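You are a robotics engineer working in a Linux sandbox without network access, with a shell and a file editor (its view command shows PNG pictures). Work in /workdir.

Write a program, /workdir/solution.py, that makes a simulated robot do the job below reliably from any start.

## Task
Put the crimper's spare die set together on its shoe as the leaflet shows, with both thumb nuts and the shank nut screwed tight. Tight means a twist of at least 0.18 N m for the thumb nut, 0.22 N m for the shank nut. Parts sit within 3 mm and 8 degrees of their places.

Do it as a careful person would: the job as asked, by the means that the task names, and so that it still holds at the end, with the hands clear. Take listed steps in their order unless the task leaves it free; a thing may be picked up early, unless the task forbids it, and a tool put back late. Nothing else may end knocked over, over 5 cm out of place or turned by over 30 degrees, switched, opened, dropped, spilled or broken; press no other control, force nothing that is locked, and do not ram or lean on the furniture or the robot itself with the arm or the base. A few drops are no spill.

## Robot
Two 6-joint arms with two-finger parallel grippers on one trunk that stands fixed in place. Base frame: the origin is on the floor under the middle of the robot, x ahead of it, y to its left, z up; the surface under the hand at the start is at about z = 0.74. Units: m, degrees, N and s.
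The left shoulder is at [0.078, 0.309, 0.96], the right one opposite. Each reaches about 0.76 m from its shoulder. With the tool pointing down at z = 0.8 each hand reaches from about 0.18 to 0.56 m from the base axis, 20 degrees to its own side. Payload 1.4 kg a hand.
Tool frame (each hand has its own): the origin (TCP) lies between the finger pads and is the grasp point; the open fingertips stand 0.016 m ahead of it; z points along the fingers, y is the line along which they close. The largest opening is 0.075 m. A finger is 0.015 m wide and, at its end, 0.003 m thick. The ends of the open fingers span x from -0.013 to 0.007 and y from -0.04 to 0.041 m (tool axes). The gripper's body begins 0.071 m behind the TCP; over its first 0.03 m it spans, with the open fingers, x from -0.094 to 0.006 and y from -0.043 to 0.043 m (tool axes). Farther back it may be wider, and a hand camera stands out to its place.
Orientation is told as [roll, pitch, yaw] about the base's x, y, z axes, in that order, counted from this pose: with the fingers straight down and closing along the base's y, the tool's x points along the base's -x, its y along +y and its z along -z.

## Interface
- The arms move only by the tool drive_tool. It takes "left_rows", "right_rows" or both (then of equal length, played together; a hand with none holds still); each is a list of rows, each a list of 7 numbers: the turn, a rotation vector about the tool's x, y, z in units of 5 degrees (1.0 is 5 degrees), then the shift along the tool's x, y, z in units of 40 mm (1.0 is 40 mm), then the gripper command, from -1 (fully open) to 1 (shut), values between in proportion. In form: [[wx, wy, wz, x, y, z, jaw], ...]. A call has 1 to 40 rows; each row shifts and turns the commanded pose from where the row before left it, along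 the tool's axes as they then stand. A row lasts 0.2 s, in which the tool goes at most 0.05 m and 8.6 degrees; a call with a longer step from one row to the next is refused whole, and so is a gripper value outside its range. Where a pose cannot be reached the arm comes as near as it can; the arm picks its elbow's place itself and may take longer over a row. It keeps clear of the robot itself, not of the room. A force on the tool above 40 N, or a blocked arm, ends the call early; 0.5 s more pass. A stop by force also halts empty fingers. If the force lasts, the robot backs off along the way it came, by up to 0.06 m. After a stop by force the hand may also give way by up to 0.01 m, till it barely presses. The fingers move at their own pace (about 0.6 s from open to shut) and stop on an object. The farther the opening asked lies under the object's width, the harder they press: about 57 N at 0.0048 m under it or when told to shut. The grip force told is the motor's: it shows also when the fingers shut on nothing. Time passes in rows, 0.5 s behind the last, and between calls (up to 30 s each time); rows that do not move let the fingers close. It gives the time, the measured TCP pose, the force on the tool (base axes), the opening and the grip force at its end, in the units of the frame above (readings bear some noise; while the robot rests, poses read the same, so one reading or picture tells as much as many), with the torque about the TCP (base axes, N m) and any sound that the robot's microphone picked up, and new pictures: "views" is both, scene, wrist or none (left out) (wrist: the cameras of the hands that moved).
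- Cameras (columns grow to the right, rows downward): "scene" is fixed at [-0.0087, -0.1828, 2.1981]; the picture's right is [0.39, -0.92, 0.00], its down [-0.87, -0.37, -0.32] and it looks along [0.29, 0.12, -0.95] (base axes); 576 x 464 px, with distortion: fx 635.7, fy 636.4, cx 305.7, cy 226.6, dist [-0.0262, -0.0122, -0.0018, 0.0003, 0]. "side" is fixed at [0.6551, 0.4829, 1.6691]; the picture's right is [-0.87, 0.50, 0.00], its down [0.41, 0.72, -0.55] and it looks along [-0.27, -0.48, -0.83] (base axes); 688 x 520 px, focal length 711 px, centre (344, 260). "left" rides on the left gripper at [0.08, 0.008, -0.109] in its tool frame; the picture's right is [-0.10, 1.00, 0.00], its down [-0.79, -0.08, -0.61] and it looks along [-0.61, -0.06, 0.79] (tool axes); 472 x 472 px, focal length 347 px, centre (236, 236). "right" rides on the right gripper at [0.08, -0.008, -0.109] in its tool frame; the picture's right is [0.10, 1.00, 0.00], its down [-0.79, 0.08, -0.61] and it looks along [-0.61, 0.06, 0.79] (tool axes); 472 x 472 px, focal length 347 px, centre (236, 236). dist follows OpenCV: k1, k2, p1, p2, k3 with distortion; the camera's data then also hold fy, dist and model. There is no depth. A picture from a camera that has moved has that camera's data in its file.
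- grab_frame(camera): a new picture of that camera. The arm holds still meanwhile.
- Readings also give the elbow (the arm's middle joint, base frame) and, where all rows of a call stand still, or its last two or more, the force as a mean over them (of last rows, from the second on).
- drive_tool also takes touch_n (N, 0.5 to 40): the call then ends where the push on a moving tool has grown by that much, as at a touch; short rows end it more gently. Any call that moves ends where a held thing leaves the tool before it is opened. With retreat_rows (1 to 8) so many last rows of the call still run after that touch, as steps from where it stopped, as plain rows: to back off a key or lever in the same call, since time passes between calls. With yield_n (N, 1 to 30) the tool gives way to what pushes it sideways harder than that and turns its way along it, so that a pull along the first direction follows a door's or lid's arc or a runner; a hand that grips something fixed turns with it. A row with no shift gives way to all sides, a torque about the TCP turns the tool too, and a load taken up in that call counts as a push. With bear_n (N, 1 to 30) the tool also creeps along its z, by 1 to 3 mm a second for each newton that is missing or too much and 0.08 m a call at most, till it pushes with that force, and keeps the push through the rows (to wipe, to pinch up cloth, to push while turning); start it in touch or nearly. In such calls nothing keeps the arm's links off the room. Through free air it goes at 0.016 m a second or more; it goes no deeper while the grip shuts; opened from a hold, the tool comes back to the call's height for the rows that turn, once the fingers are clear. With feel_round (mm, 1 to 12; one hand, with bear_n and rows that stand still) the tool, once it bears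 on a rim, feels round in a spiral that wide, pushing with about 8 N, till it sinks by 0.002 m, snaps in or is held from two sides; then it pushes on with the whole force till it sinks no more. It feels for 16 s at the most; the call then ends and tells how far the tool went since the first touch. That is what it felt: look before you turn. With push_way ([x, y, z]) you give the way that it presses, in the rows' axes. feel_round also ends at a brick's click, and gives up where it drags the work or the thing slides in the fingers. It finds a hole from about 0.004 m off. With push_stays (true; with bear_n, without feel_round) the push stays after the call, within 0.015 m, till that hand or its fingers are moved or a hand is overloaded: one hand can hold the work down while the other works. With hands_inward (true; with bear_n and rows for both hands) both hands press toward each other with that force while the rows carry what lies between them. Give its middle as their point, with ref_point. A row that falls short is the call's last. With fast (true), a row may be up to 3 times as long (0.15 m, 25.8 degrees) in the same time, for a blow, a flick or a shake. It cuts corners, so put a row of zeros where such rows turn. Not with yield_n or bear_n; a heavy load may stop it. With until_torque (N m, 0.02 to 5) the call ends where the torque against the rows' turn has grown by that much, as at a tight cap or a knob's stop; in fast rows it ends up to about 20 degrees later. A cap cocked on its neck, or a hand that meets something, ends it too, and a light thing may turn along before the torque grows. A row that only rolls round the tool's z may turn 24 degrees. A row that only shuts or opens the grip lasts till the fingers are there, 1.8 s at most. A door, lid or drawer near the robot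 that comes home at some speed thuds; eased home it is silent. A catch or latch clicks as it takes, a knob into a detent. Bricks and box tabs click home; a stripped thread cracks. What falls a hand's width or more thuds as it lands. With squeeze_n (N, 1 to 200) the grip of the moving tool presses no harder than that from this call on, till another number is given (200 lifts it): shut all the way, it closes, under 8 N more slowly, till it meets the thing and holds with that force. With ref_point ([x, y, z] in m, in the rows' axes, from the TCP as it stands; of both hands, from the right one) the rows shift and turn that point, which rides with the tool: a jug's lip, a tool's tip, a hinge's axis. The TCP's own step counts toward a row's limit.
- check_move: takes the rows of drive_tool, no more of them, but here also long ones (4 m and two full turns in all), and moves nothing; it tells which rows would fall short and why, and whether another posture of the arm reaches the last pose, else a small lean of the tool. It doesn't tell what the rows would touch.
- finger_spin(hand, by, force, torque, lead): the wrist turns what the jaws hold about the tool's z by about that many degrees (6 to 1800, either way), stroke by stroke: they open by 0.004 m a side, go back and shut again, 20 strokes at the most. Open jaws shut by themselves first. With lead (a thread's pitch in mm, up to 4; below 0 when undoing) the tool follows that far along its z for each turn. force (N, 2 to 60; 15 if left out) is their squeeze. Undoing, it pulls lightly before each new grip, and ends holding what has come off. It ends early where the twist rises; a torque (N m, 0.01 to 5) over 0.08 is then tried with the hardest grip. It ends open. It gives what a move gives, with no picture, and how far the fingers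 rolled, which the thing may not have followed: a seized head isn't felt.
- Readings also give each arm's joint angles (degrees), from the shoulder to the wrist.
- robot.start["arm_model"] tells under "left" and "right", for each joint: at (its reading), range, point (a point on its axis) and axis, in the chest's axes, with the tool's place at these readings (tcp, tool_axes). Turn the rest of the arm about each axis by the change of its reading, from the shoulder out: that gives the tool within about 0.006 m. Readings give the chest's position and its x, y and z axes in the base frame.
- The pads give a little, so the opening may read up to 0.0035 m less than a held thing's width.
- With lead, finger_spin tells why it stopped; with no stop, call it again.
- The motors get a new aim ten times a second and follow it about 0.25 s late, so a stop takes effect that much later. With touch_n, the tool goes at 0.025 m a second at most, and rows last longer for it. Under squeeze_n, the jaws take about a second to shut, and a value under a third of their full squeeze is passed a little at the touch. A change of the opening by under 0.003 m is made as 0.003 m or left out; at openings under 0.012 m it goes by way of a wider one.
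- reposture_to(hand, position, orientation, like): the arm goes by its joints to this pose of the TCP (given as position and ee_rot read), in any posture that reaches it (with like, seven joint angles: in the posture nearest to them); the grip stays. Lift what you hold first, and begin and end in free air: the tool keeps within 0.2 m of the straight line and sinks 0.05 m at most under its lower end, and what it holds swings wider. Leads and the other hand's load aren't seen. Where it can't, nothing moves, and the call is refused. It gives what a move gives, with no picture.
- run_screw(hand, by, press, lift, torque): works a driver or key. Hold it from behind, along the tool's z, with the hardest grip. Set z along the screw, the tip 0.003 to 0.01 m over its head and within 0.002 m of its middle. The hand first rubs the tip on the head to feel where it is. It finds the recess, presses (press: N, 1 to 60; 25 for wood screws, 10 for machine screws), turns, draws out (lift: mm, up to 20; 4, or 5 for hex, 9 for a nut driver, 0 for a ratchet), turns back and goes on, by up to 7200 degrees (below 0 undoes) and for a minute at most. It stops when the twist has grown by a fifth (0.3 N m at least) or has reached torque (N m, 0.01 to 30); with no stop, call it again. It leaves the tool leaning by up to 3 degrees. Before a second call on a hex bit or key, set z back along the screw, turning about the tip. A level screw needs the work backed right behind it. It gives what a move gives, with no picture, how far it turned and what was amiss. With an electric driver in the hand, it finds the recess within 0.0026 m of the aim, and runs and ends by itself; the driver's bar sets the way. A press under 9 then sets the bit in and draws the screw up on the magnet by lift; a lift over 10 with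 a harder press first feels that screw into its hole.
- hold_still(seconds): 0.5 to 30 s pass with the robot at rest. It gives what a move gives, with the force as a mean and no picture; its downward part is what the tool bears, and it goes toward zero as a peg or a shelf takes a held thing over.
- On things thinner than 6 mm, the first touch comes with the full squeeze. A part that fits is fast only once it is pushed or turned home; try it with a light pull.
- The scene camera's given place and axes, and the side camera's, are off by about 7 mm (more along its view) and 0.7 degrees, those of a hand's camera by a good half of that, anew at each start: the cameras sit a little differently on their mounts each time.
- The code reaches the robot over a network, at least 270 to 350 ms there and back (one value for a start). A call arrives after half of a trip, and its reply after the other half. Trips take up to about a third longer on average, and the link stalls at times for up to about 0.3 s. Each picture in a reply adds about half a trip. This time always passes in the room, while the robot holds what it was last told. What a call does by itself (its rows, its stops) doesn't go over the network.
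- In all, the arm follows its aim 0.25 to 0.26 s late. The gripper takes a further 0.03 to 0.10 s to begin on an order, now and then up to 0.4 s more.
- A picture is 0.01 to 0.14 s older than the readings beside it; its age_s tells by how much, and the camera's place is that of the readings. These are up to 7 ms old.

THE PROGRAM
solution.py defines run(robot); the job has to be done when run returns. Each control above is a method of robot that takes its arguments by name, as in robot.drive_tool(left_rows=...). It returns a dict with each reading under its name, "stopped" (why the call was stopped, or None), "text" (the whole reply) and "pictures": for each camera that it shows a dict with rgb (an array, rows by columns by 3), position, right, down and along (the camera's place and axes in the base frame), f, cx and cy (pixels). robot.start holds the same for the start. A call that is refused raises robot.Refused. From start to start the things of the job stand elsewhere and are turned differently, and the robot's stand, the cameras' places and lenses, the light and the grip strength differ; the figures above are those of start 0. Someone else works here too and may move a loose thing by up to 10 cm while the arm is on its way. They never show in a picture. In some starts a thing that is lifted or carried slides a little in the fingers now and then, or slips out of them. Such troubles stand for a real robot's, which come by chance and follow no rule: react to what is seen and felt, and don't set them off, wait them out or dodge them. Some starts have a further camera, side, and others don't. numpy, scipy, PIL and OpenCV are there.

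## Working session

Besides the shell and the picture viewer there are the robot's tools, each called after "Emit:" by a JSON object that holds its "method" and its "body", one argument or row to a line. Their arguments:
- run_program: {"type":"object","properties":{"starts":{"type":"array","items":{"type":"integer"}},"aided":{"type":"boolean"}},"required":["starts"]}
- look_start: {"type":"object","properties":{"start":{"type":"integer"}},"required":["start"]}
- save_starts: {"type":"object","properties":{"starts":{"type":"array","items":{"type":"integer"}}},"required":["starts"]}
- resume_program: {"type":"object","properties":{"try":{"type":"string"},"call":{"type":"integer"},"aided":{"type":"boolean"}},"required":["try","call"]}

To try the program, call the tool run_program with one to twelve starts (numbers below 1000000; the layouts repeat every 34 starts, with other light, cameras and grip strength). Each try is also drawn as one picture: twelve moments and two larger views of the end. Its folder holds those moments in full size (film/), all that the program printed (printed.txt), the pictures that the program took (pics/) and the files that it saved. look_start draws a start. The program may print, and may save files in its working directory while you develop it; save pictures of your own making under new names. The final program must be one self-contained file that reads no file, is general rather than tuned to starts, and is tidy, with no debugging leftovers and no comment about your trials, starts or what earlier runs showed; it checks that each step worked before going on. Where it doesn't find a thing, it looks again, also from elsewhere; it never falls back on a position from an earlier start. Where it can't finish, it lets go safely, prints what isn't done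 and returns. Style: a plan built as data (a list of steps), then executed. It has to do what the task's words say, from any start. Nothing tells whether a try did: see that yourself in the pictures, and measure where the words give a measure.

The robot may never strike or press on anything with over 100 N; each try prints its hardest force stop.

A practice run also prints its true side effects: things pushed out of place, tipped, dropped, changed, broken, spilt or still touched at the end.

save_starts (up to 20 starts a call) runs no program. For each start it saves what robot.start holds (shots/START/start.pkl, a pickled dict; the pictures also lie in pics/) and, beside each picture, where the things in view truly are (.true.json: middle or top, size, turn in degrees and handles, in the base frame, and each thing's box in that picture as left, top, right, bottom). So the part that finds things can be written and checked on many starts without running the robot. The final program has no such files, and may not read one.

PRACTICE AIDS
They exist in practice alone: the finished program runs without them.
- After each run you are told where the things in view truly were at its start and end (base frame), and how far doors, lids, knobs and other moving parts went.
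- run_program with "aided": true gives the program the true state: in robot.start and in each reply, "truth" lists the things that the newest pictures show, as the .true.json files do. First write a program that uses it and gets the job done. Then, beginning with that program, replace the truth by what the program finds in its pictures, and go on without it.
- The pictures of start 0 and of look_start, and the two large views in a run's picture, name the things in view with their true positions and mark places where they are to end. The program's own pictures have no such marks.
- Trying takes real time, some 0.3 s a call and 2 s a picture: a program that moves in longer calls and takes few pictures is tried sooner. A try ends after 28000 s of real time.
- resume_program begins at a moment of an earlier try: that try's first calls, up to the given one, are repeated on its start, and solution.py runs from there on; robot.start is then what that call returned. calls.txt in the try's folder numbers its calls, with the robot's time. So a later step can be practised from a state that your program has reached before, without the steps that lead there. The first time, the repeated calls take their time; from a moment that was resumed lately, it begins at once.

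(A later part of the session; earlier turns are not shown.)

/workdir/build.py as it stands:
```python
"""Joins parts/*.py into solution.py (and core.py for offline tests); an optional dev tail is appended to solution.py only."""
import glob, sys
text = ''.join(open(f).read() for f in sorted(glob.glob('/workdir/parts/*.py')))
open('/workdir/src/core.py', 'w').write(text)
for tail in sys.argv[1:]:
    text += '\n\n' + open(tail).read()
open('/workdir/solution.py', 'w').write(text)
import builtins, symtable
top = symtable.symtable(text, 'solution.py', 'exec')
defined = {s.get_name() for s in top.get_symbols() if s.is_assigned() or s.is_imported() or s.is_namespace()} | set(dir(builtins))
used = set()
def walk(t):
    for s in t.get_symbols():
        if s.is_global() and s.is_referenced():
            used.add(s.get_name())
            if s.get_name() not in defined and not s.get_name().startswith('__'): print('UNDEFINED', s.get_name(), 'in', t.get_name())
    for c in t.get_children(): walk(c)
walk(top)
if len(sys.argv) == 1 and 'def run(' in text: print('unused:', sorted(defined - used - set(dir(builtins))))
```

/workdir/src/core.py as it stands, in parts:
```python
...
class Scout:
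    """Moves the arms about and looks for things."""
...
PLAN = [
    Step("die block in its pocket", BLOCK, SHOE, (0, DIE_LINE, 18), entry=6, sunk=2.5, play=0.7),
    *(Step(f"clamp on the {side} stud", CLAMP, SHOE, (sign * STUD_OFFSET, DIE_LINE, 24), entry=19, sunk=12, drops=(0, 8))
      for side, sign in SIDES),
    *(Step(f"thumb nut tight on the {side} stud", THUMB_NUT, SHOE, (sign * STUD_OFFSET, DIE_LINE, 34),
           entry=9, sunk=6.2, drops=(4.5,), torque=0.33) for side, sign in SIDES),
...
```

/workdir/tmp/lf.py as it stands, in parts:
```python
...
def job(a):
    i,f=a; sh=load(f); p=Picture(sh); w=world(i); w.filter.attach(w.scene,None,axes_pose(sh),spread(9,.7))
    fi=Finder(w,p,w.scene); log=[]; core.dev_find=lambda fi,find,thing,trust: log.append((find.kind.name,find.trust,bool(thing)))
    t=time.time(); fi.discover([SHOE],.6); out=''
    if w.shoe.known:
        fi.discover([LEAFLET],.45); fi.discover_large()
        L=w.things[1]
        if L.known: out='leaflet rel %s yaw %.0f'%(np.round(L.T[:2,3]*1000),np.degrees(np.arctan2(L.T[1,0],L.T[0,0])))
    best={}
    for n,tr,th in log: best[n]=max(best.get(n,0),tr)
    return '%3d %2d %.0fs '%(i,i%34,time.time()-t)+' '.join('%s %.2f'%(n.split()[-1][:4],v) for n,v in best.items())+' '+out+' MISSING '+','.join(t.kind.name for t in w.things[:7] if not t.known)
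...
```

```bash
cd /workdir && sed -i 's/fi.discover(\[LEAFLET\],.45)/fi.discover_leaflet()/' tmp/lf.py && python build.py dev/hooks.py && time python tmp/lf.py 2>&1 | tail -80
```

```text
  0  0 12s shoe 0.75 leaf 0.77 boar 0.88 hold 0.68 cart 0.35 plat 0.67 rest 0.57 leaflet rel [  0. 157.] yaw 0 MISSING rest,carton
170  0 5s shoe 0.84 leaf 0.74 boar 0.87 cart 0.71 hold 0.92 plat 0.78 rest 0.76 leaflet rel [  0. 156.] yaw -0 MISSING 
  1  1 10s shoe 0.79 leaf 0.65 boar 0.92 hold 0.89 cart 0.34 plat 0.87 rest 0.89 leaflet rel [-24. 150.] yaw 2 MISSING carton
103  1 10s shoe 0.67 leaf 0.67 boar 0.88 hold 0.83 cart 0.23 plat 0.76 rest 0.85 leaflet rel [-25. 151.] yaw 2 MISSING carton
205  1 6s shoe 0.75 leaf 0.61 boar 0.81 hold 0.77 cart 0.83 plat 0.81 rest 0.71 leaflet rel [-24. 148.] yaw 2 MISSING 
 36  2 9s shoe 0.72 leaf 0.63 boar 0.87 hold 0.77 cart 0.39 plat 0.83 rest 0.88 leaflet rel [ -9. 169.] yaw -0 MISSING carton
104  2 8s shoe 0.78 leaf 0.72 boar 0.90 hold 0.86 cart 0.29 plat 0.87 rest 0.72 leaflet rel [ -9. 166.] yaw 0 MISSING carton
206  2 8s shoe 0.76 leaf 0.79 boar 0.86 hold 0.86 cart 0.68 plat 0.88 rest 0.80 leaflet rel [ -8. 169.] yaw 0 MISSING 
  3  3 8s shoe 0.84 leaf 0.59 boar 0.88 hold 0.77 cart 0.26 plat 0.82 rest 0.41 leaflet rel [ 25. 157.] yaw 0 MISSING rest,carton
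 37  3 4s shoe 0.76 leaf 0.70 boar 0.82 hold 0.93 cart 0.80 plat 0.79 leaflet rel [ 26. 156.] yaw -0 MISSING rest
207  3 5s shoe 0.79 leaf 0.75 boar 0.74 hold 0.76 cart 0.81 plat 0.70 rest 0.10 leaflet rel [ 26. 159.] yaw 0 MISSING rest
  4  4 9s shoe 0.75 leaf 0.70 boar 0.84 hold 0.86 cart 0.51 plat 0.84 rest 0.73 leaflet rel [-13. 139.] yaw 1 MISSING carton
174  4 6s shoe 0.81 leaf 0.67 boar 0.91 hold 0.94 cart 0.81 plat 0.78 rest 0.78 leaflet rel [-15. 143.] yaw 2 MISSING 
  5  5 5s shoe 0.84 leaf 0.72 boar 0.90 hold 0.83 cart 0.74 plat 0.81 rest 0.78 leaflet rel [-86. 102.] yaw 7 MISSING 
107  5 5s shoe 0.72 leaf 0.78 boar 0.81 hold 0.75 cart 0.82 plat 0.73 rest 0.69 leaflet rel [-85. 100.] yaw 7 MISSING 
209  5 5s shoe 0.72 leaf 0.64 cart 0.78 boar 0.90 hold 0.86 plat 0.84 rest 0.83 leaflet rel [-84.  98.] yaw 7 MISSING 
  6  6 7s shoe 0.74 leaf 0.64 boar 0.83 hold 0.74 cart 0.67 plat 0.68 rest 0.68 leaflet rel [ -7. 153.] yaw -3 MISSING 
176  6 4s shoe 0.75 leaf 0.51 boar 0.90 hold 0.79 cart 0.78 plat 0.75 rest 0.71 leaflet rel [ -6. 152.] yaw -3 MISSING 
 41  7 6s shoe 0.74 leaf 0.66 boar 0.86 hold 0.65 cart 0.77 plat 0.78 rest 0.83 leaflet rel [-44. 103.] yaw 2 MISSING 
177  7 6s shoe 0.80 leaf 0.54 boar 0.84 hold 0.80 cart 0.80 plat 0.77 rest 0.87 leaflet rel [-40.  99.] yaw 2 MISSING 
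  8  8 7s shoe 0.84 leaf 0.70 boar 0.79 hold 0.85 cart 0.70 plat 0.86 rest 0.80 leaflet rel [  1. 160.] yaw -0 MISSING 
212  8 8s shoe 0.74 leaf 0.66 boar 0.70 hold 0.82 cart 0.82 plat 0.66 rest 0.67 leaflet rel [  0. 157.] yaw 0 MISSING 
  9  9 5s shoe 0.71 leaf 0.48 boar 0.89 hold 0.84 cart 0.74 plat 0.70 rest 0.71 leaflet rel [  5. 156.] yaw -1 MISSING 
 43  9 5s shoe 0.76 leaf 0.86 boar 0.81 hold 0.91 cart 0.81 plat 0.71 rest 0.69 leaflet rel [  5. 156.] yaw -1 MISSING 
 44 10 8s shoe 0.75 leaf 0.65 boar 0.78 hold 0.70 cart 0.76 plat 0.77 rest 0.72 leaflet rel [ -0. 155.] yaw 0 MISSING 
180 10 4s shoe 0.75 leaf 0.72 boar 0.89 hold 0.89 cart 0.82 plat 0.75 rest 0.87 leaflet rel [ -0. 160.] yaw 0 MISSING 
 45 11 5s shoe 0.75 leaf 0.90 boar 0.85 hold 0.83 cart 0.86 plat 0.85 rest 0.73 leaflet rel [-20. 160.] yaw -0 MISSING 
181 11 4s shoe 0.81 leaf 0.73 boar 0.91 hold 0.79 cart 0.82 plat 0.83 rest 0.73 leaflet rel [-19. 160.] yaw -0 MISSING 
 46 12 8s shoe 0.71 leaf 0.82 boar 0.78 hold 0.79 cart 0.31 plat 0.91 rest 0.80 leaflet rel [  0. 155.] yaw 0 MISSING carton
114 12 9s shoe 0.63 leaf 0.78 boar 0.83 hold 0.84 cart 0.16 plat 0.69 rest 0.71 leaflet rel [ -0. 156.] yaw 0 MISSING carton
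 13 13 4s shoe 0.82 leaf 0.69 boar 0.83 hold 0.73 cart 0.82 plat 0.82 rest 0.86 leaflet rel [ -6. 159.] yaw -1 MISSING 
183 13 11s shoe 0.80 leaf 0.69 hold 0.91 boar 0.65 cart 0.36 plat 0.79 rest 0.69 leaflet rel [ -6. 162.] yaw -1 MISSING carton
 48 14 4s shoe 0.75 leaf 0.72 boar 0.85 hold 0.86 cart 0.83 plat 0.78 rest 0.72 leaflet rel [ -2. 160.] yaw 0 MISSING 
116 14 4s shoe 0.86 leaf 0.65 boar 0.89 hold 0.94 cart 0.76 plat 0.75 rest 0.83 leaflet rel [ -0. 157.] yaw 0 MISSING 
 49 15 4s shoe 0.84 leaf 0.67 boar 0.80 hold 0.85 cart 0.75 plat 0.82 rest 0.77 leaflet rel [ 22. 156.] yaw -0 MISSING 
185 15 9s shoe 0.81 leaf 0.65 boar 0.88 hold 0.76 cart 0.29 plat 0.86 rest 0.87 leaflet rel [ 22. 155.] yaw 0 MISSING carton
 50 16 5s shoe 0.80 leaf 0.75 boar 0.82 hold 0.96 cart 0.68 plat 0.83 rest 0.16 leaflet rel [  0. 156.] yaw -0 MISSING rest
186 16 5s shoe 0.82 leaf 0.60 boar 0.92 hold 0.81 cart 0.56 plat 0.81 rest 0.26 leaflet rel [ -0. 157.] yaw 0 MISSING rest
 17 17 7s shoe 0.63 leaf 0.80 cart 0.79 boar 0.81 hold 0.64 plat 0.86 rest 0.87 leaflet rel [ 32. 152.] yaw -2 MISSING 
 51 17 4s shoe 0.69 leaf 0.74 boar 0.88 cart 0.72 hold 0.78 plat 0.84 rest 0.86 leaflet rel [ 33. 149.] yaw -2 MISSING 
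 52 18 5s shoe 0.79 leaf 0.65 boar 0.70 hold 0.73 cart 0.81 plat 0.70 rest 0.67 leaflet rel [-34. 153.] yaw 2 MISSING 
188 18 7s shoe 0.75 leaf 0.62 boar 0.78 hold 0.82 cart 0.32 plat 0.71 rest 0.64 leaflet rel [-33. 152.] yaw 2 MISSING carton
 53 19 4s shoe 0.74 leaf 0.59 boar 0.94 cart 0.83 hold 0.75 plat 0.77 rest 0.86 leaflet rel [ 15. 158.] yaw -1 MISSING 
121 19 5s shoe 0.77 leaf 0.71 boar 0.90 hold 0.79 cart 0.73 plat 0.85 rest 0.85 leaflet rel [ 14. 157.] yaw -1 MISSING 
 54 20 7s shoe 0.77 leaf 0.71 boar 0.90 hold 0.72 cart 0.31 plat 0.80 rest 0.33 leaflet rel [ -1. 161.] yaw 0 MISSING rest,carton
190 20 4s shoe 0.78 leaf 0.69 boar 0.78 hold 0.94 cart 0.73 plat 0.74 rest 0.15 leaflet rel [  0. 160.] yaw -0 MISSING rest
 21 21 6s shoe 0.73 leaf 0.62 boar 0.77 hold 0.65 cart 0.80 plat 0.72 rest 0.84 leaflet rel [ -0. 155.] yaw 0 MISSING 
123 21 8s shoe 0.74 leaf 0.87 boar 0.77 hold 0.84 cart 0.21 plat 0.77 rest 0.75 leaflet rel [ -1. 157.] yaw 0 MISSING carton
 22 22 6s shoe 0.75 leaf 0.82 boar 0.93 hold 0.72 cart 0.36 plat 0.82 leaflet rel [ 64. 154.] yaw 3 MISSING rest,carton
192 22 7s shoe 0.75 leaf 0.89 boar 0.83 hold 0.85 cart 0.07 plat 0.69 rest 0.05 leaflet rel [ 63. 156.] yaw 2 MISSING rest,carton
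 57 23 4s shoe 0.77 leaf 0.75 boar 0.81 hold 0.75 cart 0.83 plat 0.79 rest 0.71 leaflet rel [ 15. 150.] yaw 5 MISSING 
193 23 4s shoe 0.76 leaf 0.70 boar 0.72 hold 0.77 cart 0.72 plat 0.73 rest 0.85 leaflet rel [ 13. 149.] yaw 4 MISSING 
 58 24 4s shoe 0.81 leaf 0.68 boar 0.84 hold 0.88 cart 0.79 plat 0.79 rest 0.74 leaflet rel [-28. 152.] yaw 4 MISSING 
194 24 4s shoe 0.71 leaf 0.66 boar 0.83 hold 0.80 cart 0.78 plat 0.74 rest 0.83 leaflet rel [-29. 153.] yaw 4 MISSING 
 59 25 6s shoe 0.79 leaf 0.91 boar 0.85 hold 0.74 cart 0.59 plat 0.82 rest 0.74 leaflet rel [ -0. 156.] yaw 0 MISSING 
127 25 4s shoe 0.80 leaf 0.87 boar 0.84 hold 0.75 cart 0.75 plat 0.75 rest 0.76 leaflet rel [  0. 155.] yaw 0 MISSING 
 26 26 9s shoe 0.73 leaf 0.64 boar 0.71 hold 0.67 cart 0.37 plat 0.85 rest 0.73 leaflet rel [ -1. 155.] yaw 0 MISSING carton
 60 26 9s shoe 0.76 leaf 0.81 boar 0.71 hold 0.65 cart 0.42 plat 0.80 rest 0.67 leaflet rel [  1. 157.] yaw -0 MISSING carton
 27 27 5s shoe 0.70 leaf 0.70 boar 0.88 hold 0.84 cart 0.72 plat 0.82 rest 0.78 leaflet rel [  1. 154.] yaw 0 MISSING 
197 27 8s shoe 0.74 leaf 0.61 boar 0.88 hold 0.84 cart 0.20 plat 0.85 rest 0.78 leaflet rel [ -2. 157.] yaw 0 MISSING carton
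 62 28 9s shoe 0.84 leaf 0.56 boar 0.91 hold 0.88 cart 0.23 plat 0.84 rest 0.79 leaflet rel [  4. 159.] yaw 1 MISSING carton
198 28 4s shoe 0.74 leaf 0.81 boar 0.88 hold 0.85 cart 0.87 plat 0.73 rest 0.71 leaflet rel [  3. 160.] yaw 1 MISSING 
 29 29 9s shoe 0.70 leaf 0.82 boar 0.91 hold 0.69 cart 0.38 plat 0.79 rest 0.80 leaflet rel [  4. 155.] yaw 1 MISSING carton
199 29 9s shoe 0.70 leaf 0.64 boar 0.86 hold 0.84 cart 0.28 plat 0.87 rest 0.84 leaflet rel [  4. 155.] yaw 1 MISSING carton
 30 30 7s shoe 0.74 leaf 0.80 boar 0.84 hold 0.66 cart 0.82 plat 0.67 rest 0.36 leaflet rel [-34. 121.] yaw 1 MISSING rest
 64 30 8s shoe 0.79 leaf 0.74 boar 0.77 hold 0.79 cart 0.00 plat 0.67 rest 0.36 leaflet rel [-34. 121.] yaw 1 MISSING rest,carton
 31 31 8s shoe 0.76 leaf 0.57 boar 0.95 cart 0.70 hold 0.84 plat 0.77 rest 0.79 leaflet rel [ 29. 148.] yaw 2 MISSING 
201 31 6s shoe 0.75 leaf 0.74 boar 0.88 hold 0.82 cart 0.82 plat 0.72 rest 0.71 leaflet rel [ 29. 148.] yaw 2 MISSING 
 66 32 5s shoe 0.72 leaf 0.73 cart 0.80 boar 0.89 hold 0.78 plat 0.79 rest 0.79 leaflet rel [  0. 154.] yaw 0 MISSING 
134 32 6s shoe 0.80 leaf 0.77 hold 0.75 boar 0.78 cart 0.84 plat 0.67 rest 0.47 leaflet rel [  0. 157.] yaw 0 MISSING rest
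 33 33 5s shoe 0.71 leaf 0.49 boar 0.80 hold 0.85 cart 0.79 plat 0.64 rest 0.54 leaflet rel [ 14. 150.] yaw 2 MISSING rest
203 33 6s shoe 0.74 leaf 0.65 boar 0.78 hold 0.89 cart 0.83 plat 0.59 leaflet rel [ 13. 151.] yaw 2 MISSING rest,punch plate
real	3m55.992s
user	7m32.120s
sys	0m9.878s
```

```bash
cd /workdir && cat parts/78_scout.py parts/80_worker.py
```

```text
class Scout:
    """Moves the arms about and looks for things."""

    NEAR = (0.2, 0.25, 0.31, 0.38, 0.45)

    def __init__(self, robot):
        self.world = World(robot)
        self.busy, self.margin = list(self.world.arms), 32

    @property
    def floor(self):
        """An empty hand travels above the parts, in case one of them is not where it was."""
        return TABLE + (0.12 if self.world.missing(PARTS) else 0.055)

    def follow(self, arm, q):
        if not arm.held:
            arm.make_sure()
        arm.trim = np.zeros(6)
        arm.move(route(arm, self.world.terrain(), q, self.margin, 0.0 if arm.held else self.floor))

    def park(self, besides=None):
        for arm in [arm for arm in self.busy if arm is not besides]:
            self.follow(arm, np.array([80 if arm.side == "left" else -80, 0, 100, 76, 0, 0]) * DEG)
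            self.busy.remove(arm)

    def travel(self, arm, q):
        """Go to q through free air, with the other arm out of the way."""
        self.park(besides=arm)
        self.busy = [arm]
        self.follow(arm, q)

    def view(self, target, arms=None, distances=NEAR, avoid=()):
        """Look at a point from close by; gives the finder for that picture and the tool's pose."""
        arm, q = viewpoint(self.world.terrain(), target, arms or self.world.arms, distances, self.margin, self.floor, avoid)
        self.travel(arm, q)
        if arm.opening < Arm.OPEN:
            arm.drive(arm.fingers(Arm.OPEN) + arm.pause(3))
        return Finder(self.world, self.world.look(arm), arm.camera), arm.pose

    def lookouts(self):
        """Finders for pictures of the whole bench: from the scene camera, then from each raised hand."""
        self.park()
        yield Finder(self.world, self.world.overview(), self.world.scene)
        for arm, (tilt, height) in itertools.product(self.world.arms, ((10, 0.97), (25, 1.04))):
            inward = -1 if arm.side == "left" else 1
            self.travel(arm, arm.reach(pose(tool_axes(25 * inward, tilt), (0.32, -0.12 * inward, height))))
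            yield Finder(self.world, arm.picture(), arm.camera)

    def survey(self):
        """Find the shoe and what else is fixed, and let each arm learn its errors on the shoe."""
        world = self.world
        for finder in self.lookouts():
            finder.discover([SHOE], 0.6)
            if world.shoe.known:
                finder.discover_leaflet()
            if not world.missing([SHOE, LEAFLET]):
                finder.discover_large()
                break
        else:
            raise Trouble(f"the {world.missing(FIXTURES)[0].kind.name} is not to be seen")
        for arm in world.arms:
            earlier = []
            while len(earlier) < 2 or len(earlier) < 5 and not (arm.calibrated and world.shoe.match):
                earlier.append(self.view(world.shoe.middle, [arm], self.NEAR[1 if earlier else 2:], earlier)[1])
            if not (arm.calibrated and world.shoe.match):
                raise Trouble(f"the {arm.side} hand's camera does not make out the shoe")
        self.margin = 20

    def places_to_search(self, effort):
        """Where the missing parts were, what the scene camera cannot explain, and at last the whole bench."""
        world = self.world
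        yield from [thing.middle for thing in world.missing(PARTS) if thing.seen]
        self.park()
        leads = Finder(world, world.overview(), world.scene, effort > 0).leads()
        yield from sorted(leads, key=lambda place: place[1])
        yield from [holder.middle + 0.04 * Z for holder in world.known([HOLDER]) if world.missing([PILLAR])]
        if effort > 1:
            for x, y in itertools.product(np.arange(-0.6, 0.61, 0.12), np.arange(-0.15, 0.3, 0.1)):
                yield apply(world.shoe.pose, np.array([x, y, 0.015]))

    def explained(self, place):
        return any(np.linalg.norm((apply(thing.pose, thing.shape.points) - place)[:, :2], axis=1).min() < 5 * MM
                   for thing in self.world.known([REST, *PARTS]))

    def search(self, needed):
        """Look about until every part is known, from new sides and less strictly in each round.

        A part that cannot be found is not looked for again until its kind is needed.
        """
        world, earlier = self.world, []

        def sought():
            return [part for part in world.missing(PARTS) if part.kind is needed or not part.given_up]

        for effort, trust in enumerate((0.6, 0.55, 0.51)):
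            looked, places = [], self.places_to_search(effort)
            while sought() and (place := next(places, None)) is not None:
                if effort == 0 and self.explained(place) or any(length(place - other) < 0.03 for other in looked):
                    continue
                looked.append(place)
                try:
                    finder, tool = self.view(place, avoid=[T for where, T in earlier if length(where - place) < 0.05])
                except Trouble:
                    continue
                earlier.append((place, tool))
                finder.thorough = effort > 0 or any(part.seen for part in sought())
                finder.discover_large()
                finder.discover_pillars()
                finder.discover(PARTS, trust)
        for part in sought():
            part.given_up = True

    def inspect(self, part, earlier):
        """Make sure of a part from close by, unlike from the poses in earlier, which this adds to.

        A loose part that fits poorly is forgotten, to be found afresh.
        """
        for needed in (0.58, 0.54, 0.5):
            if part.known:
                earlier.append(self.view(part.middle, avoid=earlier)[1])
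                if part.match and part.match.support > needed:
                    return
        part.known = bool(part.seat)
        raise Trouble(f"the {part.kind.name} is not where it was")


# ------------------------------------------------------------------ handling

class Worker(Scout):
    """Picks parts up and puts them down."""

    SWING = np.array([0.04, 0, 0, 0, 0.04, 0.06]) * DEG

    @staticmethod
    def rise(arm, mm, pace=0.4):
        """Go straight up as far as the arm reaches."""
        T = forward(arm.side, arm.wanted)
        path = (arm.solve(raised(T, height), 0) for height in np.linspace(0, mm, int(mm / 12) + 2)[1:])
        arm.move(list(itertools.takewhile(lambda q: q is not None, path)), pace)

    def glide(self, arm, target, within, sight):
        """Come down to target(), on a slant so that no joint has to turn back, and centre there."""
        def stage(above):
            return arm.reach(raised(target(), above)) - self.SWING * above

        arm.move([stage(20), stage(13)], 0.5, 0.6)
        sight()
        arm.move([stage(6)], 0.4, 0.5)
        arm.move([stage(0)], 0.4)
        sight()
        self.centre(arm, target, within)

    @staticmethod
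    def centre(arm, target, within):
        for _ in range(4):
            miss = (apply(target(), arm.tip) - apply(arm.pose, arm.tip))[:2]
            if length(miss) < within * MM:
                break
            arm.inch(miss)

    @staticmethod
    def descend(arm, target, height):
        """Bring the open fingers from height mm above target() down to it."""
        arm.move([arm.reach(backed(target(), each)) for each in np.linspace(height, 2, 3)[1:]], 0.4)
        for _ in range(4):
            left = gap(arm.pose, target())[2] / MM
            if abs(left) < 1.2:
                break
            arm.move([arm.reach(raised(forward(arm.side, arm.wanted), -np.clip(left, -3, 3)))], 0.4)

    def pick(self, part, hold):
        arm, world, planned = hold.arm, self.world, part.pose
        in_part = hold.turn @ hold.grip.T

        def target():
            return part.pose @ in_part

        def sight():
            world.look(arm)
            step = gap(part.pose, planned)
            if not part.match or length(step[:3]) > 15 * MM or length(step[3:]) > 12 * DEG:
                raise Trouble(f"the {part.kind.name} is not where it was")

        fingertips = apply(target(), hand_at(hold.opening))[:, 2].min()
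        clear = (apply(part.pose, part.shape.corners)[:, 2].max() - fingertips) / MM + 3
        spare = (hold.opening / MM - hold.grip.pinch.width) / 2
        self.travel(arm, arm.reach(raised(backed(target(), clear), 30)))
        arm.opening = hold.opening
        sight()
        self.glide(arm, lambda: backed(target(), clear), min(spare / 3, 1.5), sight)
        self.descend(arm, target, clear)
        part.T = part.T @ hold.turn
        self.grasp(arm, part, hold.grip.pinch)
        self.rise(arm, 40)
        self.check_hold(arm)

    def grasp(self, arm, part, pinch):
        """Shut the fingers on a part, which squares it up between them."""
        arm.pinch, spare = pinch, arm.opening
        arm.drive(arm.relax() + arm.pause() + arm.fingers(0.0) + arm.pause(2), squeeze_n=200)
        if not arm.gripping or arm.width / MM > pinch.width + 2:
            arm.drive(arm.fingers(spare) + arm.pause(2))
            raise Trouble(f"the {part.kind.name} is not between the fingers")
        T = invert(arm.pose) @ part.pose
        centre = np.array(pinch.centre) * MM
        across = np.cross(Y, np.cross(T[:3, 2], Y)) if pinch.round else Y
        now = T[:3, 2] if pinch.round else T[:3, :3] @ pinch.axis
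        R = rotation(np.cross(now, across / length(across))) @ T[:3, :3]
        T = pose(R, apply(T, centre) * (1, 0, 1) - R @ centre)
        self.world.filter.attach(part, arm.joints, T, recast(spread((0.8, 0.3, 0.8), (0.7, 1, 0.7)), lever=-R @ centre))
        arm.held = part

    def check_hold(self, arm):
        """Look how the part sits in the fingers."""
        for _ in range(2):
            if arm.gripping:
                self.world.look(arm)
                if arm.held.match:
                    return
        raise Trouble(f"the {arm.held.kind.name} has slipped")

    def release(self, arm, opening):
        part, rows = arm.held, arm.relax()
        self.world.put(part, part.pose, spread(1.5, 2))
        arm.held = None
        arm.drive(rows + arm.fingers(opening) + arm.pause(2))

    @staticmethod
    def stir(arm, T, radius, push):
        """Rows that circle once about T, pressing lightly."""
        angles = np.linspace(0, 2.5 * np.pi, 11)
        circle = [shifted(*(radius * MM * np.array([np.cos(a), np.sin(a)]))) @ T for a in angles] if radius else []
        return arm.rows([arm.reach(U) for U in [T, *circle, T]], 0.3, push) + arm.pause()

    def work_in(self, arm, target, lowest, radii):
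        """Press the held part down to lowest mm above target(), stirring it where it sticks; gives its height."""
        def height():
            return gap(arm.pose, target())[2] / MM

        for radius in radii:
            before = np.inf
            while lowest + 1 < height() < before - 1.5:
                before = height()
                arm.drive(self.stir(arm, raised(target(), max(before - 7, lowest - 3)), radius, 1.0))
                dev('in', radius, height())
        return height()

    def place(self, seat, hold):
        """Bring the held part over its seat and down into it, and let go."""
        arm, part = hold.arm, hold.arm.held
        planned = part.T[:3, 2]

        def target():
            return seat.pose @ hold.turn @ invert(part.T)

        def sight():
            self.check_hold(arm)
            if length(part.T[:3, 2] - planned) > 12 * DEG:
                raise Trouble(f"the {part.kind.name} has turned in the fingers")

        self.travel(arm, arm.reach(raised(target(), seat.entry + 27)))
        sight()
        for _ in range(4):
            self.glide(arm, lambda: raised(target(), seat.entry + 3.5), seat.play, sight)
            dev('over', gap(arm.pose, target()) / U6)
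            height = self.work_in(arm, target, hold.drop, (0, 2, 3.5) if seat.entry else (0, 0))
            if height < max(seat.sunk, hold.drop + 1):
                break
            arm.drive(arm.relax())
            self.rise(arm, seat.entry + 16 - height)
        else:
            raise Trouble(f"the {part.kind.name} does not go in")
        self.release(arm, hold.opening)
        doubt = spread((0.7, 0.7, 4), (1.5, 1.5, 3)) if seat.entry else spread((2, 2, 0.5), (0.5, 0.5, 3))
        self.world.put(part, seat.pose @ hold.turn, doubt)
        self.rise(arm, 40)
        self.world.look(arm)

    def transfer(self, part, goal, waiting=()):
        """Take a part to goal or to the next stop on its way there, or else move a part that hinders that."""
        self.inspect(part, [])
        planner = Planner(self.world, part)
        try:
            hold, seat = planner.first_transfer(goal)
        except Blocked:
            other = in_the_way(self.world, part, goal, (*waiting, part))
            if other is None:
                part.known, self.world.mishaps = False, []
                raise
            return self.transfer(other, None, (*waiting, part))
        dev_plan(self, part, hold, seat is goal)
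        self.pick(part, hold)
        seat, hold = planner.placing(hold.arm, seat)
        dev_plan(self, part, hold, seat is goal)
        self.place(seat, hold)

    def set_down(self, arm):
        """Lower what the arm holds onto free table by touch, however it sits in the fingers."""
        part = arm.held
        seat, hold = Planner(self.world, part).placing(arm, None)
        T = seat.pose @ hold.turn @ invert(part.T)
        self.travel(arm, arm.reach(raised(T, 30)))
        self.work_in(arm, lambda: T, -10, (0, 0))
        self.release(arm, hold.opening)
        part.known = False

    def recover(self):
        """Get the hands empty and up, after whatever went wrong."""
        for arm in list(self.busy):
            arm.drive(arm.relax() + arm.pause())
            if arm.held and arm.width > 2 * MM:
                self.set_down(arm)
            elif arm.held:
                below = arm.held.pose
                self.world.put(arm.held, raised(below, (TABLE - below[2, 3]) / MM), spread(30, 30))
                arm.held.known, arm.held = False, None
            elif arm.opening < arm.width - 2 * MM:
                arm.drive(arm.fingers(arm.width + 12 * MM) + arm.pause(2))
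            self.rise(arm, 40)
```

```bash
cd /workdir && cat > dev/noscene.py <<'EOF'
del PLAN[1:]
_lookouts = Scout.lookouts
def lookouts(self):
    g = _lookouts(self); next(g)
    yield from g
Scout.lookouts = lookouts
EOF
python build.py dev/hooks.py dev/noscene.py && cat parts/85_screwing.py parts/60_world.py
```

```text
# ------------------------------------------------------------------ screwing

class Screwer:
    """Turns a nut that stands on its thread, stroke by stroke, about the upright through it."""

    OVERLAP, SPARE, DRAG, CAUGHT = {"thumb nut": (14, 6.5), "shank nut": (23, 11)}, 6, 0.14, 3.5

    def __init__(self, worker, nut, seat):
        self.worker, self.world, self.nut, self.seat = worker, worker.world, nut, seat
        self.pinch = nut.kind.pinches[0]
        self.opening = (self.pinch.width + 2 * self.SPARE) * MM
        self.arm, self.tilt, self.first, self.last = self._best_sweep()

    def tool(self, heading, tilt):
        top, overlap = self.OVERLAP[self.nut.kind.name]
        R = tool_axes(heading, tilt)
        return pose(R, self.nut.pose[:3, 3] + (Z * (top - overlap) - R @ (tilt / 15, 0, FINGERTIP)) * MM)

    def _best_sweep(self):
        """The arm, tilt and headings that give long strokes without much tilt."""
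        terrain, hand, sweeps = self.world.terrain(without=[self.nut]), hand_at(self.opening), []
        for arm, tilt in itertools.product(self.world.arms, range(0, 51, 10)):
            def works(heading):
                qs = [arm.solve(raised(self.tool(heading, tilt), height), 5) for height in (6, -4, 30)]
                return (all(q is not None and Planner.strain(arm, q) < 2 for q in qs)
                        and terrain.room(arm, qs[0], hand) >= 3)

            for possible, run in itertools.groupby(range(150, -151, -10), works):
                headings = list(run)
                if possible:
                    extra = max(0, headings[0] - headings[-1] - 160) / 2
                    first, last = headings[0] - extra, headings[-1] + extra
                    doubt = max(self.world.misgiving(arm, self.tool(heading, tilt)) for heading in headings)
                    sweeps.append((first - last - 1.2 * tilt - 5 * doubt, arm, tilt, first, last))
        best = max(sweeps, key=lambda sweep: sweep[0], default=None)
        if best is None or best[3] - best[4] < 20:
            raise Trouble(f"no room to turn the {self.nut.kind.name}")
        return best[1:]

    def path(self, start, end, height=0.0):
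        return [self.arm.reach(raised(self.tool(heading, self.tilt), height))
                for heading in np.linspace(start, end, int(abs(end - start) / 6.5) + 2)[1:]]

    def target(self):
        return self.tool(self.first, self.tilt)

    def sight(self):
        """Look at the nut; once it has run down its thread a little, it is there to stay."""
        self.world.unsettle(self.nut, 0.8)
        if self.seat.on is not self.world.shoe:
            self.world.unsettle(self.seat.on, 0.3)
        self.world.look(self.arm)
        aside, height, _ = self.nut.kind.miss(self.nut.pose, self.seat.pose)
        if self.nut.match and aside < 6 and height < self.CAUGHT:
            self.nut.seat = self.seat
        if not self.nut.known:
            raise Trouble(f"the {self.nut.kind.name} is not on its thread")

    @property
    def heading(self):
        across = self.arm.pose[:3, 1]
        return np.arctan2(-across[0], across[1]) / DEG

    @property
    def twist(self):
        return self.arm.reply[self.arm.side + "_wrist_torque"][2]

    @property
    def astray(self):
        """Whether the fingers are rolling off the nut, as they do when it no longer turns with them."""
        return length(gap(self.arm.pose, self.tool(self.heading, self.tilt))[:2]) > 6 * MM

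    def come_down(self, look):
        """Bring the open fingers down round the nut, at the first heading."""
        arm = self.arm
        for again in range(3):
            arm.move([arm.reach(raised(self.target(), height)) for height in (12, 8)], 0.5, 0.6)
            if look or again:
                self.sight()
            self.worker.centre(arm, self.target, 2)
            self.worker.descend(arm, self.target, 8)
            miss = gap(arm.pose, self.target())[:3] / MM
            dev('\nz', gap(self.nut.pose, self.seat.pose)[2] / MM, 'take', miss)
            if length(miss[:2]) < 3.5 and miss[2] < 3:
                return
            self.worker.rise(arm, 20)
        raise Trouble(f"the fingers do not get round the {self.nut.kind.name}")

    def grip(self):
        return self.arm.relax() + self.arm.pause() + self.arm.fingers(0.0) + self.arm.pause(2)

    def check_grip(self):
        if not self.arm.gripping:
            raise Trouble(f"the fingers have come off the {self.nut.kind.name}")

    def stroke(self, rows, start):
        """After these rows, turn from heading start to the end of the sweep; tells whether the nut held back.

        The twist is read at uneven steps, as it dips each time the fingers slip over a corner of a tight nut.
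        """
        arm = self.arm
        for end in [self.last + left for left in (124, 87, 50, 13, 0) if self.last + left < start - 5]:
            stopped = arm.attempt(rows + arm.rows(self.path(start, end), 1.0, 1.0) + arm.pause(),
                                  squeeze_n=40, until_torque=0.25)
            dev('e', length(gap(arm.pose, self.tool(self.heading, self.tilt))[:2]) / MM, round(self.twist * 100))
            self.check_grip()
            if stopped or self.twist > self.DRAG or self.astray:
                return True
            rows, start = [], end
        return False

    def wring(self, torque):
        """Grip hard and turn by small steps for as long as the nut holds back; tells whether it did with that torque."""
        arm = self.arm
        arm.drive(self.grip(), squeeze_n=200)
        start, about, twists = forward(arm.side, arm.wanted), shifted(*self.nut.pose[:3, 3]), []
        for angle in np.arange(2.5, min(self.first - self.last, 60), 2.5):
            self.check_grip()
            arm.drive(arm.rows([arm.reach(about @ turned(Z, -angle) @ invert(about) @ start)], 1.0, 1.0) + arm.pause(2))
            dev('w', self.heading, self.twist * 100)
            twists.append(self.twist)
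            if len(twists) > 1 and np.mean(twists[-2:]) > torque:
                return True
            if self.astray or len(twists) > 4 and max(twists[-5:]) < self.DRAG:
                break
        return False

    def let_go(self):
        arm, heading = self.arm, self.heading
        return arm.relax() + arm.pause() + arm.fingers(self.opening) + arm.pause() + arm.rows(self.path(heading, heading, 14))

    def tighten(self, torque):
        arm, held_back = self.arm, bool(self.nut.seat)
        dev('\nSCREW', arm.side, 'tilt', self.tilt, 'sweep', self.first, self.last)
        self.worker.travel(arm, arm.reach(raised(self.target(), 27)))
        arm.opening, arm.pinch = self.opening, self.pinch
        for count in range(int(14 * 360 / (self.first - self.last))):
            self.come_down(held_back or count % 2 == 0)
            if not held_back:
                held_back = self.stroke(self.grip(), self.first)
            elif self.wring(torque):
                arm.drive(self.let_go())
                self.worker.rise(arm, 15)
                return self.sight()
            elif self.twist < self.DRAG and not self.astray:
                held_back = self.stroke([], self.heading)
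            arm.drive(self.let_go() + arm.rows(self.path(self.heading, self.first, 17)), squeeze_n=200)
        raise Trouble(f"the {self.nut.kind.name} does not come tight")


# ------------------------------------------------------------------ the world

class Thing(Frame):
    """A thing that was seen keeps its last pose when it is no longer known to be there."""

    def __init__(self, kind, T=np.eye(4)):
        super().__init__()
        self.kind, self.shape, self.T, self.match, self.seat = kind, kind.shape, T, None, None
        self.seen = self.known = self.given_up = False

    @property
    def middle(self):
        return apply(self.pose, self.kind.middle)


class World:
    """The things on the table, all placed in the shoe's frame, and the cameras that look at them."""

    SKIDS = (spread((0.05, 0.05, 0), (0, 0, 0.05)), spread((3, 3, 0), (0, 0, 3)))
    SHIFTS = (spread((0.08, 0.08, 0.05), 0.08), spread((3, 3, 1.5), (3, 3, 8)))
    SLIDES = (spread((0.3, 0.05, 0.3), (0.2, 0.4, 0.2)), spread((2.5, 0.1, 2.5), (1, 2, 1)), spread((6, 0.5, 6), (2, 5, 2)))

    def __init__(self, robot):
        self.robot, self.filter, self.arms, self.mishaps = robot, Filter(), [], []
        self.arms.extend(Arm(robot, side, self.filter, self.arms) for side in ARM_BASE)
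        self.things = [self.filter.add(Thing(kind)) for kind in FIXTURES + PARTS]
        self.shoe = self.things[0]
        self.scene = self.filter.add(Frame())
        self.filter.attach(self.scene, None, axes_pose(robot.start["pictures"]["scene"]), spread(9, 0.7))

    def all(self, kind):
        return [thing for thing in self.things if thing.kind is kind]

    def known(self, kinds):
        return [thing for thing in self.things if thing.kind in kinds and thing.known]

    def missing(self, kinds):
        return [thing for thing in self.things if thing.kind in kinds and not thing.known]

    def loose(self):
        return [part for part in self.known(PARTS) if not part.seat]

    def terrain(self, without=(), more=()):
        left_out = [*without, *(arm.held for arm in self.arms)]
        return Terrain([thing for thing in self.things if thing.seen and thing not in left_out] + list(more))

    def misgiving(self, arm, T):
        """What it costs to bring the tool near to a pose in which something has gone wrong for this arm."""
        return sum(3 * np.exp(-np.sum(((T - U) / (0.8, 0.8, 0.8, 0.1)) ** 2)) for other, U in self.mishaps if other is arm)

    def put(self, thing, T, covariance):
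        """Note that thing lies at T in the base frame."""
        parent = None if thing is self.shoe else self.shoe
        back = invert(parent.pose) if parent else np.eye(4)
        if thing.kind.round:
            spinless = np.eye(6) - np.outer(np.r_[0, 0, 0, T[:3, 2]], np.r_[0, 0, 0, T[:3, 2]])
            covariance = spinless @ covariance @ spinless
        self.filter.attach(thing, parent, back @ T, recast(covariance, back[:3, :3]))
        thing.seen, thing.known, thing.given_up = True, True, False

    def unsettle(self, part, height):
        """Allow for a part having moved within its play, and up or down by about height mm."""
        self.filter.loosen(part, spread((0.6, 0.6, height), (0.5, 0.5, 0 if part.kind.round else 0.5)))

    def in_front_of(self, shape, T, camera, besides=None):
        """The known things that may hide a shape at T from the camera, with their poses before it."""
        def cone(shape, T):
            corners = apply(T, shape.corners)
            middle = corners.mean(axis=0)
            radius = np.linalg.norm(corners - middle, axis=1).max()
            return middle / length(middle), np.arcsin(min(1.0, radius / length(middle)))

        back, (way, angle), others = invert(camera.pose), cone(shape, T), []
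        for thing in self.things:
            if thing.known and thing is not besides:
                other_way, other_angle = cone(thing.shape, back @ thing.pose)
                if np.arccos(np.clip(way @ other_way, -1, 1)) < angle + other_angle:
                    others.append((thing.shape, back @ thing.pose))
        return others

    def _slacks(self, thing):
        """How far a thing may have moved in its parent's frame since it was last seen, the likeliest first."""
        if thing is self.shoe:
            return [np.zeros((6, 6))]
        if thing.kind in FIXTURES:
            return self.SKIDS
        if thing.parent is self.shoe:
            shifts = self.SHIFTS[:1] if thing.seat else self.SHIFTS
            return [recast(shift, lever=-thing.T[:3, :3] @ thing.kind.middle) for shift in shifts]
        return [recast(slide, lever=thing.T[:3, 3] - Z * 0.01) for slide in self.SLIDES]

    def measure(self, thing, picture, camera):
        """Fit a known thing in a picture and learn from that; one that plainly is not there is no longer known."""
        T, covariance = self.filter.expect(thing, camera)
        while thing.shape.roughness * MM * picture.focal[0] > 1.4 * max(length(apply(T, thing.kind.middle)), 0.1):
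            picture = picture.halved
        others = self.in_front_of(thing.shape, T, camera, thing)
        shown, best = len(picture.visible(thing.shape, T, others)), None
        if shown < 20:
            return
        needed, wariness = (0.4, 0.02) if any(arm.held is thing for arm in self.arms) else (0.5, 0.0)
        for slack in self._slacks(thing):
            doubt = covariance + recast(slack, T[:3, :3] @ thing.T[:3, :3].T)
            match = picture.locate(thing.shape, T, doubt, others)
            surprise = gap(match.T, T) @ np.linalg.solve(doubt + spread(0.3, 0.3), gap(match.T, T))
            kept = picture.drawn(thing.shape, match.T).sum() / picture.drawn(thing.shape, T).sum()
            worth = match.support * min(1.0, 1.05 * kept, 1.1 * match.count / shown) - wariness * surprise
            if worth > needed and surprise < 30:
                thing.match, best, needed = match, slack, worth + 0.1
                if worth > 0.72:
                    break
            needed = max(needed, 0.5)
        if thing.match:
            self.filter.loosen(thing, best)
            self.filter.update(thing, camera, thing.match)
        elif thing.parent is self.shoe and not thing.seat and T[2, 3] < 0.35:
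            thing.known = shown < 0.6 * len(thing.shape.outline(invert(T)[:3, 3]))

    def look(self, arm):
        """Take a picture and measure everything known that it shows, the largest things first."""
        picture, back = arm.picture(), invert(arm.camera.pose)
        shown = {}
        for thing in self.things:
            thing.match = None
            if thing.known and thing.kind is not LEAFLET and length(apply(back, thing.middle)) < 0.5:
                shown[thing] = len(picture.visible(thing.shape, back @ thing.pose)) * thing.shape.spacing
        for thing in sorted(shown, key=lambda thing: -shown[thing] * (3 if thing is self.shoe else 1)):
            if shown[thing]:
                self.measure(thing, picture, arm.camera)
        return picture

    def overview(self):
        return Picture(self.robot.grab_frame(camera="scene")["pictures"]["scene"])
```

Emit:
{"method": "run_program", "body": {
  "starts": [193,197,5,22]
}}

```text
start 193: the program ran to its end; ended at 51 s after 17 calls; force stops 0; side effects: none; picture: runs/038_start193/film.png
truly, at the start (base frame, m): die block middle [0.461, -0.388, 0.751], turned -23.0 degrees; die clamp middle [0.552, -0.415, 0.745], turned 154.0 degrees; guide pillar middle [0.387, 0.326, 0.794], turned -74.0 degrees; die spring middle [0.383, 0.131, 0.762], turned -47.0 degrees; die clamp middle [0.299, -0.142, 0.745], turned 33.0 degrees; guide pillar middle [0.412, 0.24, 0.794], turned -74.0 degrees; die spring middle [0.511, 0.355, 0.762], turned -47.0 degrees; strip stop pin middle [0.506, 0.139, 0.753], turned 50.0 degrees; punch plate middle [0.339, -0.374, 0.755], turned -72.0 degrees; curling punch middle [0.527, 0.255, 0.763], turned -49.0 degrees; thumb nut middle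 [0.346, 0.045, 0.747], turned -61.0 degrees; thumb nut middle [0.359, -0.04, 0.747], turned 51.0 degrees; shank nut middle [0.366, -0.175, 0.765], turned 54.0 degrees; pin holder middle [0.361, 0.272, 0.754], turned -74.0 degrees; die parts board middle [0.422, -0.245, 0.744], turned -90.0 degrees; plate rest middle [0.567, -0.245, 0.747], turned -90.0 degrees
truly, at the end (base frame, m): die block middle [0.461, -0.388, 0.751], turned -23.0 degrees; die clamp middle [0.552, -0.415, 0.745], turned 154.0 degrees; guide pillar middle [0.387, 0.326, 0.794], turned -74.0 degrees; die spring middle [0.383, 0.131, 0.762], turned -47.0 degrees; die clamp middle [0.299, -0.142, 0.745], turned 33.0 degrees; guide pillar middle [0.412, 0.24, 0.794], turned -74.0 degrees; die spring middle [0.511, 0.355, 0.762], turned -47.0 degrees; strip stop pin middle [0.506, 0.139, 0.753], turned 50.0 degrees; punch plate middle [0.339, -0.374, 0.755], turned -72.0 degrees; curling punch middle [0.527, 0.255, 0.763], turned -49.0 degrees; thumb nut middle [0.346, 0.045, 0.747], turned -61.0 degrees; thumb nut middle [0.359, -0.04, 0.747], turned 51.0 degrees; shank nut middle [0.366, -0.175, 0.765], turned 54.0 degrees; pin holder middle [0.361, 0.272, 0.754], turned -74.0 degrees
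[14] Stopped, because the shoe is not to be seen.  Not done: die block in its pocket.
cpu 15

start 197: the program ran to its end; ended at 50 s after 17 calls; force stops 0; side effects: none; picture: runs/038_start197/film.png
truly, at the start (base frame, m): die block middle [0.324, -0.391, 0.757], turned -77.0 degrees; die clamp middle [0.562, -0.506, 0.745], turned 75.0 degrees; guide pillar middle [0.51, 0.272, 0.794], turned -111.0 degrees; die spring middle [0.587, 0.038, 0.762], turned 68.0 degrees; die clamp middle [0.383, -0.23, 0.753], turned 113.0 degrees; guide pillar middle [0.479, 0.187, 0.794], turned -111.0 degrees; die spring middle [0.329, -0.022, 0.762], turned -95.0 degrees; strip stop pin middle [0.416, 0.076, 0.753], turned 73.0 degrees; punch plate middle [0.632, -0.342, 0.761], turned -40.0 degrees; curling punch middle [0.684, 0.348, 0.763], turned -121.0 degrees; thumb nut middle [0.358, 0.043, 0.747], turned 15.0 degrees; thumb nut middle [0.333, -0.111, 0.747], turned -6.0 degrees; shank nut middle [0.529, -0.157, 0.757], turned -168.0 degrees; pin holder middle [0.457, 0.243, 0.754], turned -111.0 degrees; die parts board middle [0.39, -0.286, 0.744], turned -103.0 degrees; plate rest middle [0.574, -0.295, 0.747], turned -80.0 degrees
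truly, at the end (base frame, m): die block middle [0.324, -0.391, 0.757], turned -77.0 degrees; die clamp middle [0.562, -0.506, 0.745], turned 75.0 degrees; guide pillar middle [0.51, 0.272, 0.794], turned -111.0 degrees; die spring middle [0.587, 0.038, 0.762], turned 68.0 degrees; die clamp middle [0.383, -0.23, 0.753], turned 113.0 degrees; guide pillar middle [0.479, 0.187, 0.794], turned -111.0 degrees; die spring middle [0.329, -0.022, 0.762], turned -95.0 degrees; strip stop pin middle [0.416, 0.076, 0.753], turned 73.0 degrees; punch plate middle [0.632, -0.342, 0.761], turned -40.0 degrees; curling punch middle [0.684, 0.348, 0.763], turned -121.0 degrees; thumb nut middle [0.358, 0.043, 0.747], turned 15.0 degrees; thumb nut middle [0.333, -0.111, 0.747], turned -6.0 degrees; shank nut middle [0.529, -0.157, 0.757], turned -168.0 degrees
[14] Stopped, because the shoe is not to be seen.  Not done: die block in its pocket.
cpu 14

start 5: the program ran to its end; ended at 49 s after 17 calls; force stops 0; side effects: none; picture: runs/038_start5/film.png
truly, at the start (base frame, m): die block middle [0.512, -0.22, 0.759], turned -19.0 degrees; die clamp middle [0.439, 0.044, 0.745], turned 96.0 degrees; guide pillar middle [0.589, 0.392, 0.794], turned -80.0 degrees; die spring middle [0.501, 0.138, 0.762], turned 82.0 degrees; die clamp middle [0.395, -0.138, 0.75], turned 95.0 degrees; guide pillar middle [0.605, 0.304, 0.794], turned -80.0 degrees; die spring middle [0.446, 0.416, 0.762], turned -10.0 degrees; strip stop pin middle [0.681, 0.42, 0.753], turned 146.0 degrees; punch plate middle [0.69, -0.332, 0.76], turned -62.0 degrees; curling punch middle [0.427, 0.177, 0.763], turned 99.0 degrees; thumb nut middle [0.414, -0.321, 0.747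], turned 165.0 degrees; thumb nut middle [0.716, -0.087, 0.747], turned 178.0 degrees; shank nut middle [0.492, -0.342, 0.757], turned 135.0 degrees; die parts board middle [0.48, -0.175, 0.744], turned -86.0 degrees; pin holder middle [0.558, 0.341, 0.754], turned -80.0 degrees
truly, at the end (base frame, m): die block middle [0.512, -0.22, 0.759], turned -19.0 degrees; die clamp middle [0.439, 0.044, 0.745], turned 96.0 degrees; guide pillar middle [0.589, 0.392, 0.794], turned -80.0 degrees; die spring middle [0.501, 0.138, 0.762], turned 82.0 degrees; die clamp middle [0.395, -0.138, 0.75], turned 95.0 degrees; guide pillar middle [0.605, 0.304, 0.794], turned -80.0 degrees; die spring middle [0.446, 0.416, 0.762], turned -10.0 degrees; strip stop pin middle [0.681, 0.42, 0.753], turned 146.0 degrees; punch plate middle [0.69, -0.332, 0.76], turned -62.0 degrees; curling punch middle [0.427, 0.177, 0.763], turned 99.0 degrees; thumb nut middle [0.414, -0.321, 0.747], turned 165.0 degrees; thumb nut middle [0.716, -0.087, 0.747], turned 178.0 degrees; shank nut middle [0.492, -0.342, 0.757], turned 135.0 degrees
[14] Stopped, because the shoe is not to be seen.  Not done: die block in its pocket.
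cpu 12

start 22: the program ran to its end; ended at 52 s after 17 calls; force stops 0; side effects: none; picture: runs/038_start22/film.png
truly, at the start (base frame, m): die block middle [0.416, 0.094, 0.751], turned 3.0 degrees; die clamp middle [0.466, -0.365, 0.745], turned 42.0 degrees; guide pillar middle [0.541, 0.366, 0.794], turned -89.0 degrees; die spring middle [0.398, 0.23, 0.762], turned -70.0 degrees; die clamp middle [0.409, 0.033, 0.745], turned -48.0 degrees; guide pillar middle [0.543, 0.276, 0.794], turned -89.0 degrees; die spring middle [0.452, 0.181, 0.762], turned 137.0 degrees; strip stop pin middle [0.383, 0.372, 0.753], turned -8.0 degrees; punch plate middle [0.623, -0.111, 0.764], turned -84.0 degrees; curling punch middle [0.417, 0.507, 0.763], turned 95.0 degrees; thumb nut middle [0.611, 0.055, 0.747], turned -175.0 degrees; thumb nut middle [0.448, -0.037, 0.747], turned 40.0 degrees; shank nut middle [0.421, -0.251, 0.765], turned 105.0 degrees; pin holder middle [0.502, 0.32, 0.754], turned -89.0 degrees; die parts board middle [0.472, -0.195, 0.744], turned -90.0 degrees; plate rest middle [0.623, -0.111, 0.747], turned -84.0 degrees
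truly, at the end (base frame, m): die block middle [0.416, 0.094, 0.751], turned 3.0 degrees; die clamp middle [0.466, -0.365, 0.745], turned 42.0 degrees; guide pillar middle [0.541, 0.366, 0.794], turned -89.0 degrees; die spring middle [0.398, 0.23, 0.762], turned -70.0 degrees; die clamp middle [0.409, 0.033, 0.745], turned -48.0 degrees; guide pillar middle [0.543, 0.276, 0.794], turned -89.0 degrees; die spring middle [0.452, 0.181, 0.762], turned 137.0 degrees; strip stop pin middle [0.383, 0.372, 0.753], turned -8.0 degrees; punch plate middle [0.623, -0.111, 0.764], turned -84.0 degrees; curling punch middle [0.417, 0.507, 0.763], turned 95.0 degrees; thumb nut middle [0.611, 0.055, 0.747], turned -175.0 degrees; thumb nut middle [0.448, -0.037, 0.747], turned 40.0 degrees; shank nut middle [0.421, -0.251, 0.765], turned 105.0 degrees
[14] Stopped, because the shoe is not to be seen.  Not done: die block in its pocket.
cpu 16
```

```bash
cd /workdir && for s in 193 197 5 22; do ls runs/038_start$s/pics | grep png | tr '\n' ' '; echo; cat runs/038_start$s/dev.txt; done; python - <<'EOF'
import cv2, glob, numpy as np
rows=[]
for s in (193,197,5,22):
    fs=[f for f in sorted(glob.glob(f'/workdir/runs/038_start{s}/pics/*.png')) if '/000_' not in f and 'scene' not in f]
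    rows.append(np.hstack([cv2.resize(cv2.imread(f),(360,360)) for f in fs[:4]]))
cv2.imwrite('/workdir/tmp/m.png',np.vstack(rows))
EOF
```

```text
000_left.png 000_right.png 000_scene.png 000_side.png 006_scene.png 008_left.png 012_left.png 016_right.png 019_right.png 

[14] Stopped, because the shoe is not to be seen.  Not done: die block in its pocket.
000_left.png 000_right.png 000_scene.png 000_side.png 006_scene.png 008_left.png 011_left.png 015_right.png 018_right.png 

[14] Stopped, because the shoe is not to be seen.  Not done: die block in its pocket.
000_left.png 000_right.png 000_scene.png 000_side.png 007_scene.png 009_left.png 012_left.png 016_right.png 019_right.png 

[14] Stopped, because the shoe is not to be seen.  Not done: die block in its pocket.
000_left.png 000_right.png 000_scene.png 000_side.png 006_scene.png 008_left.png 012_left.png 016_right.png 019_right.png 

[14] Stopped, because the shoe is not to be seen.  Not done: die block in its pocket.
```

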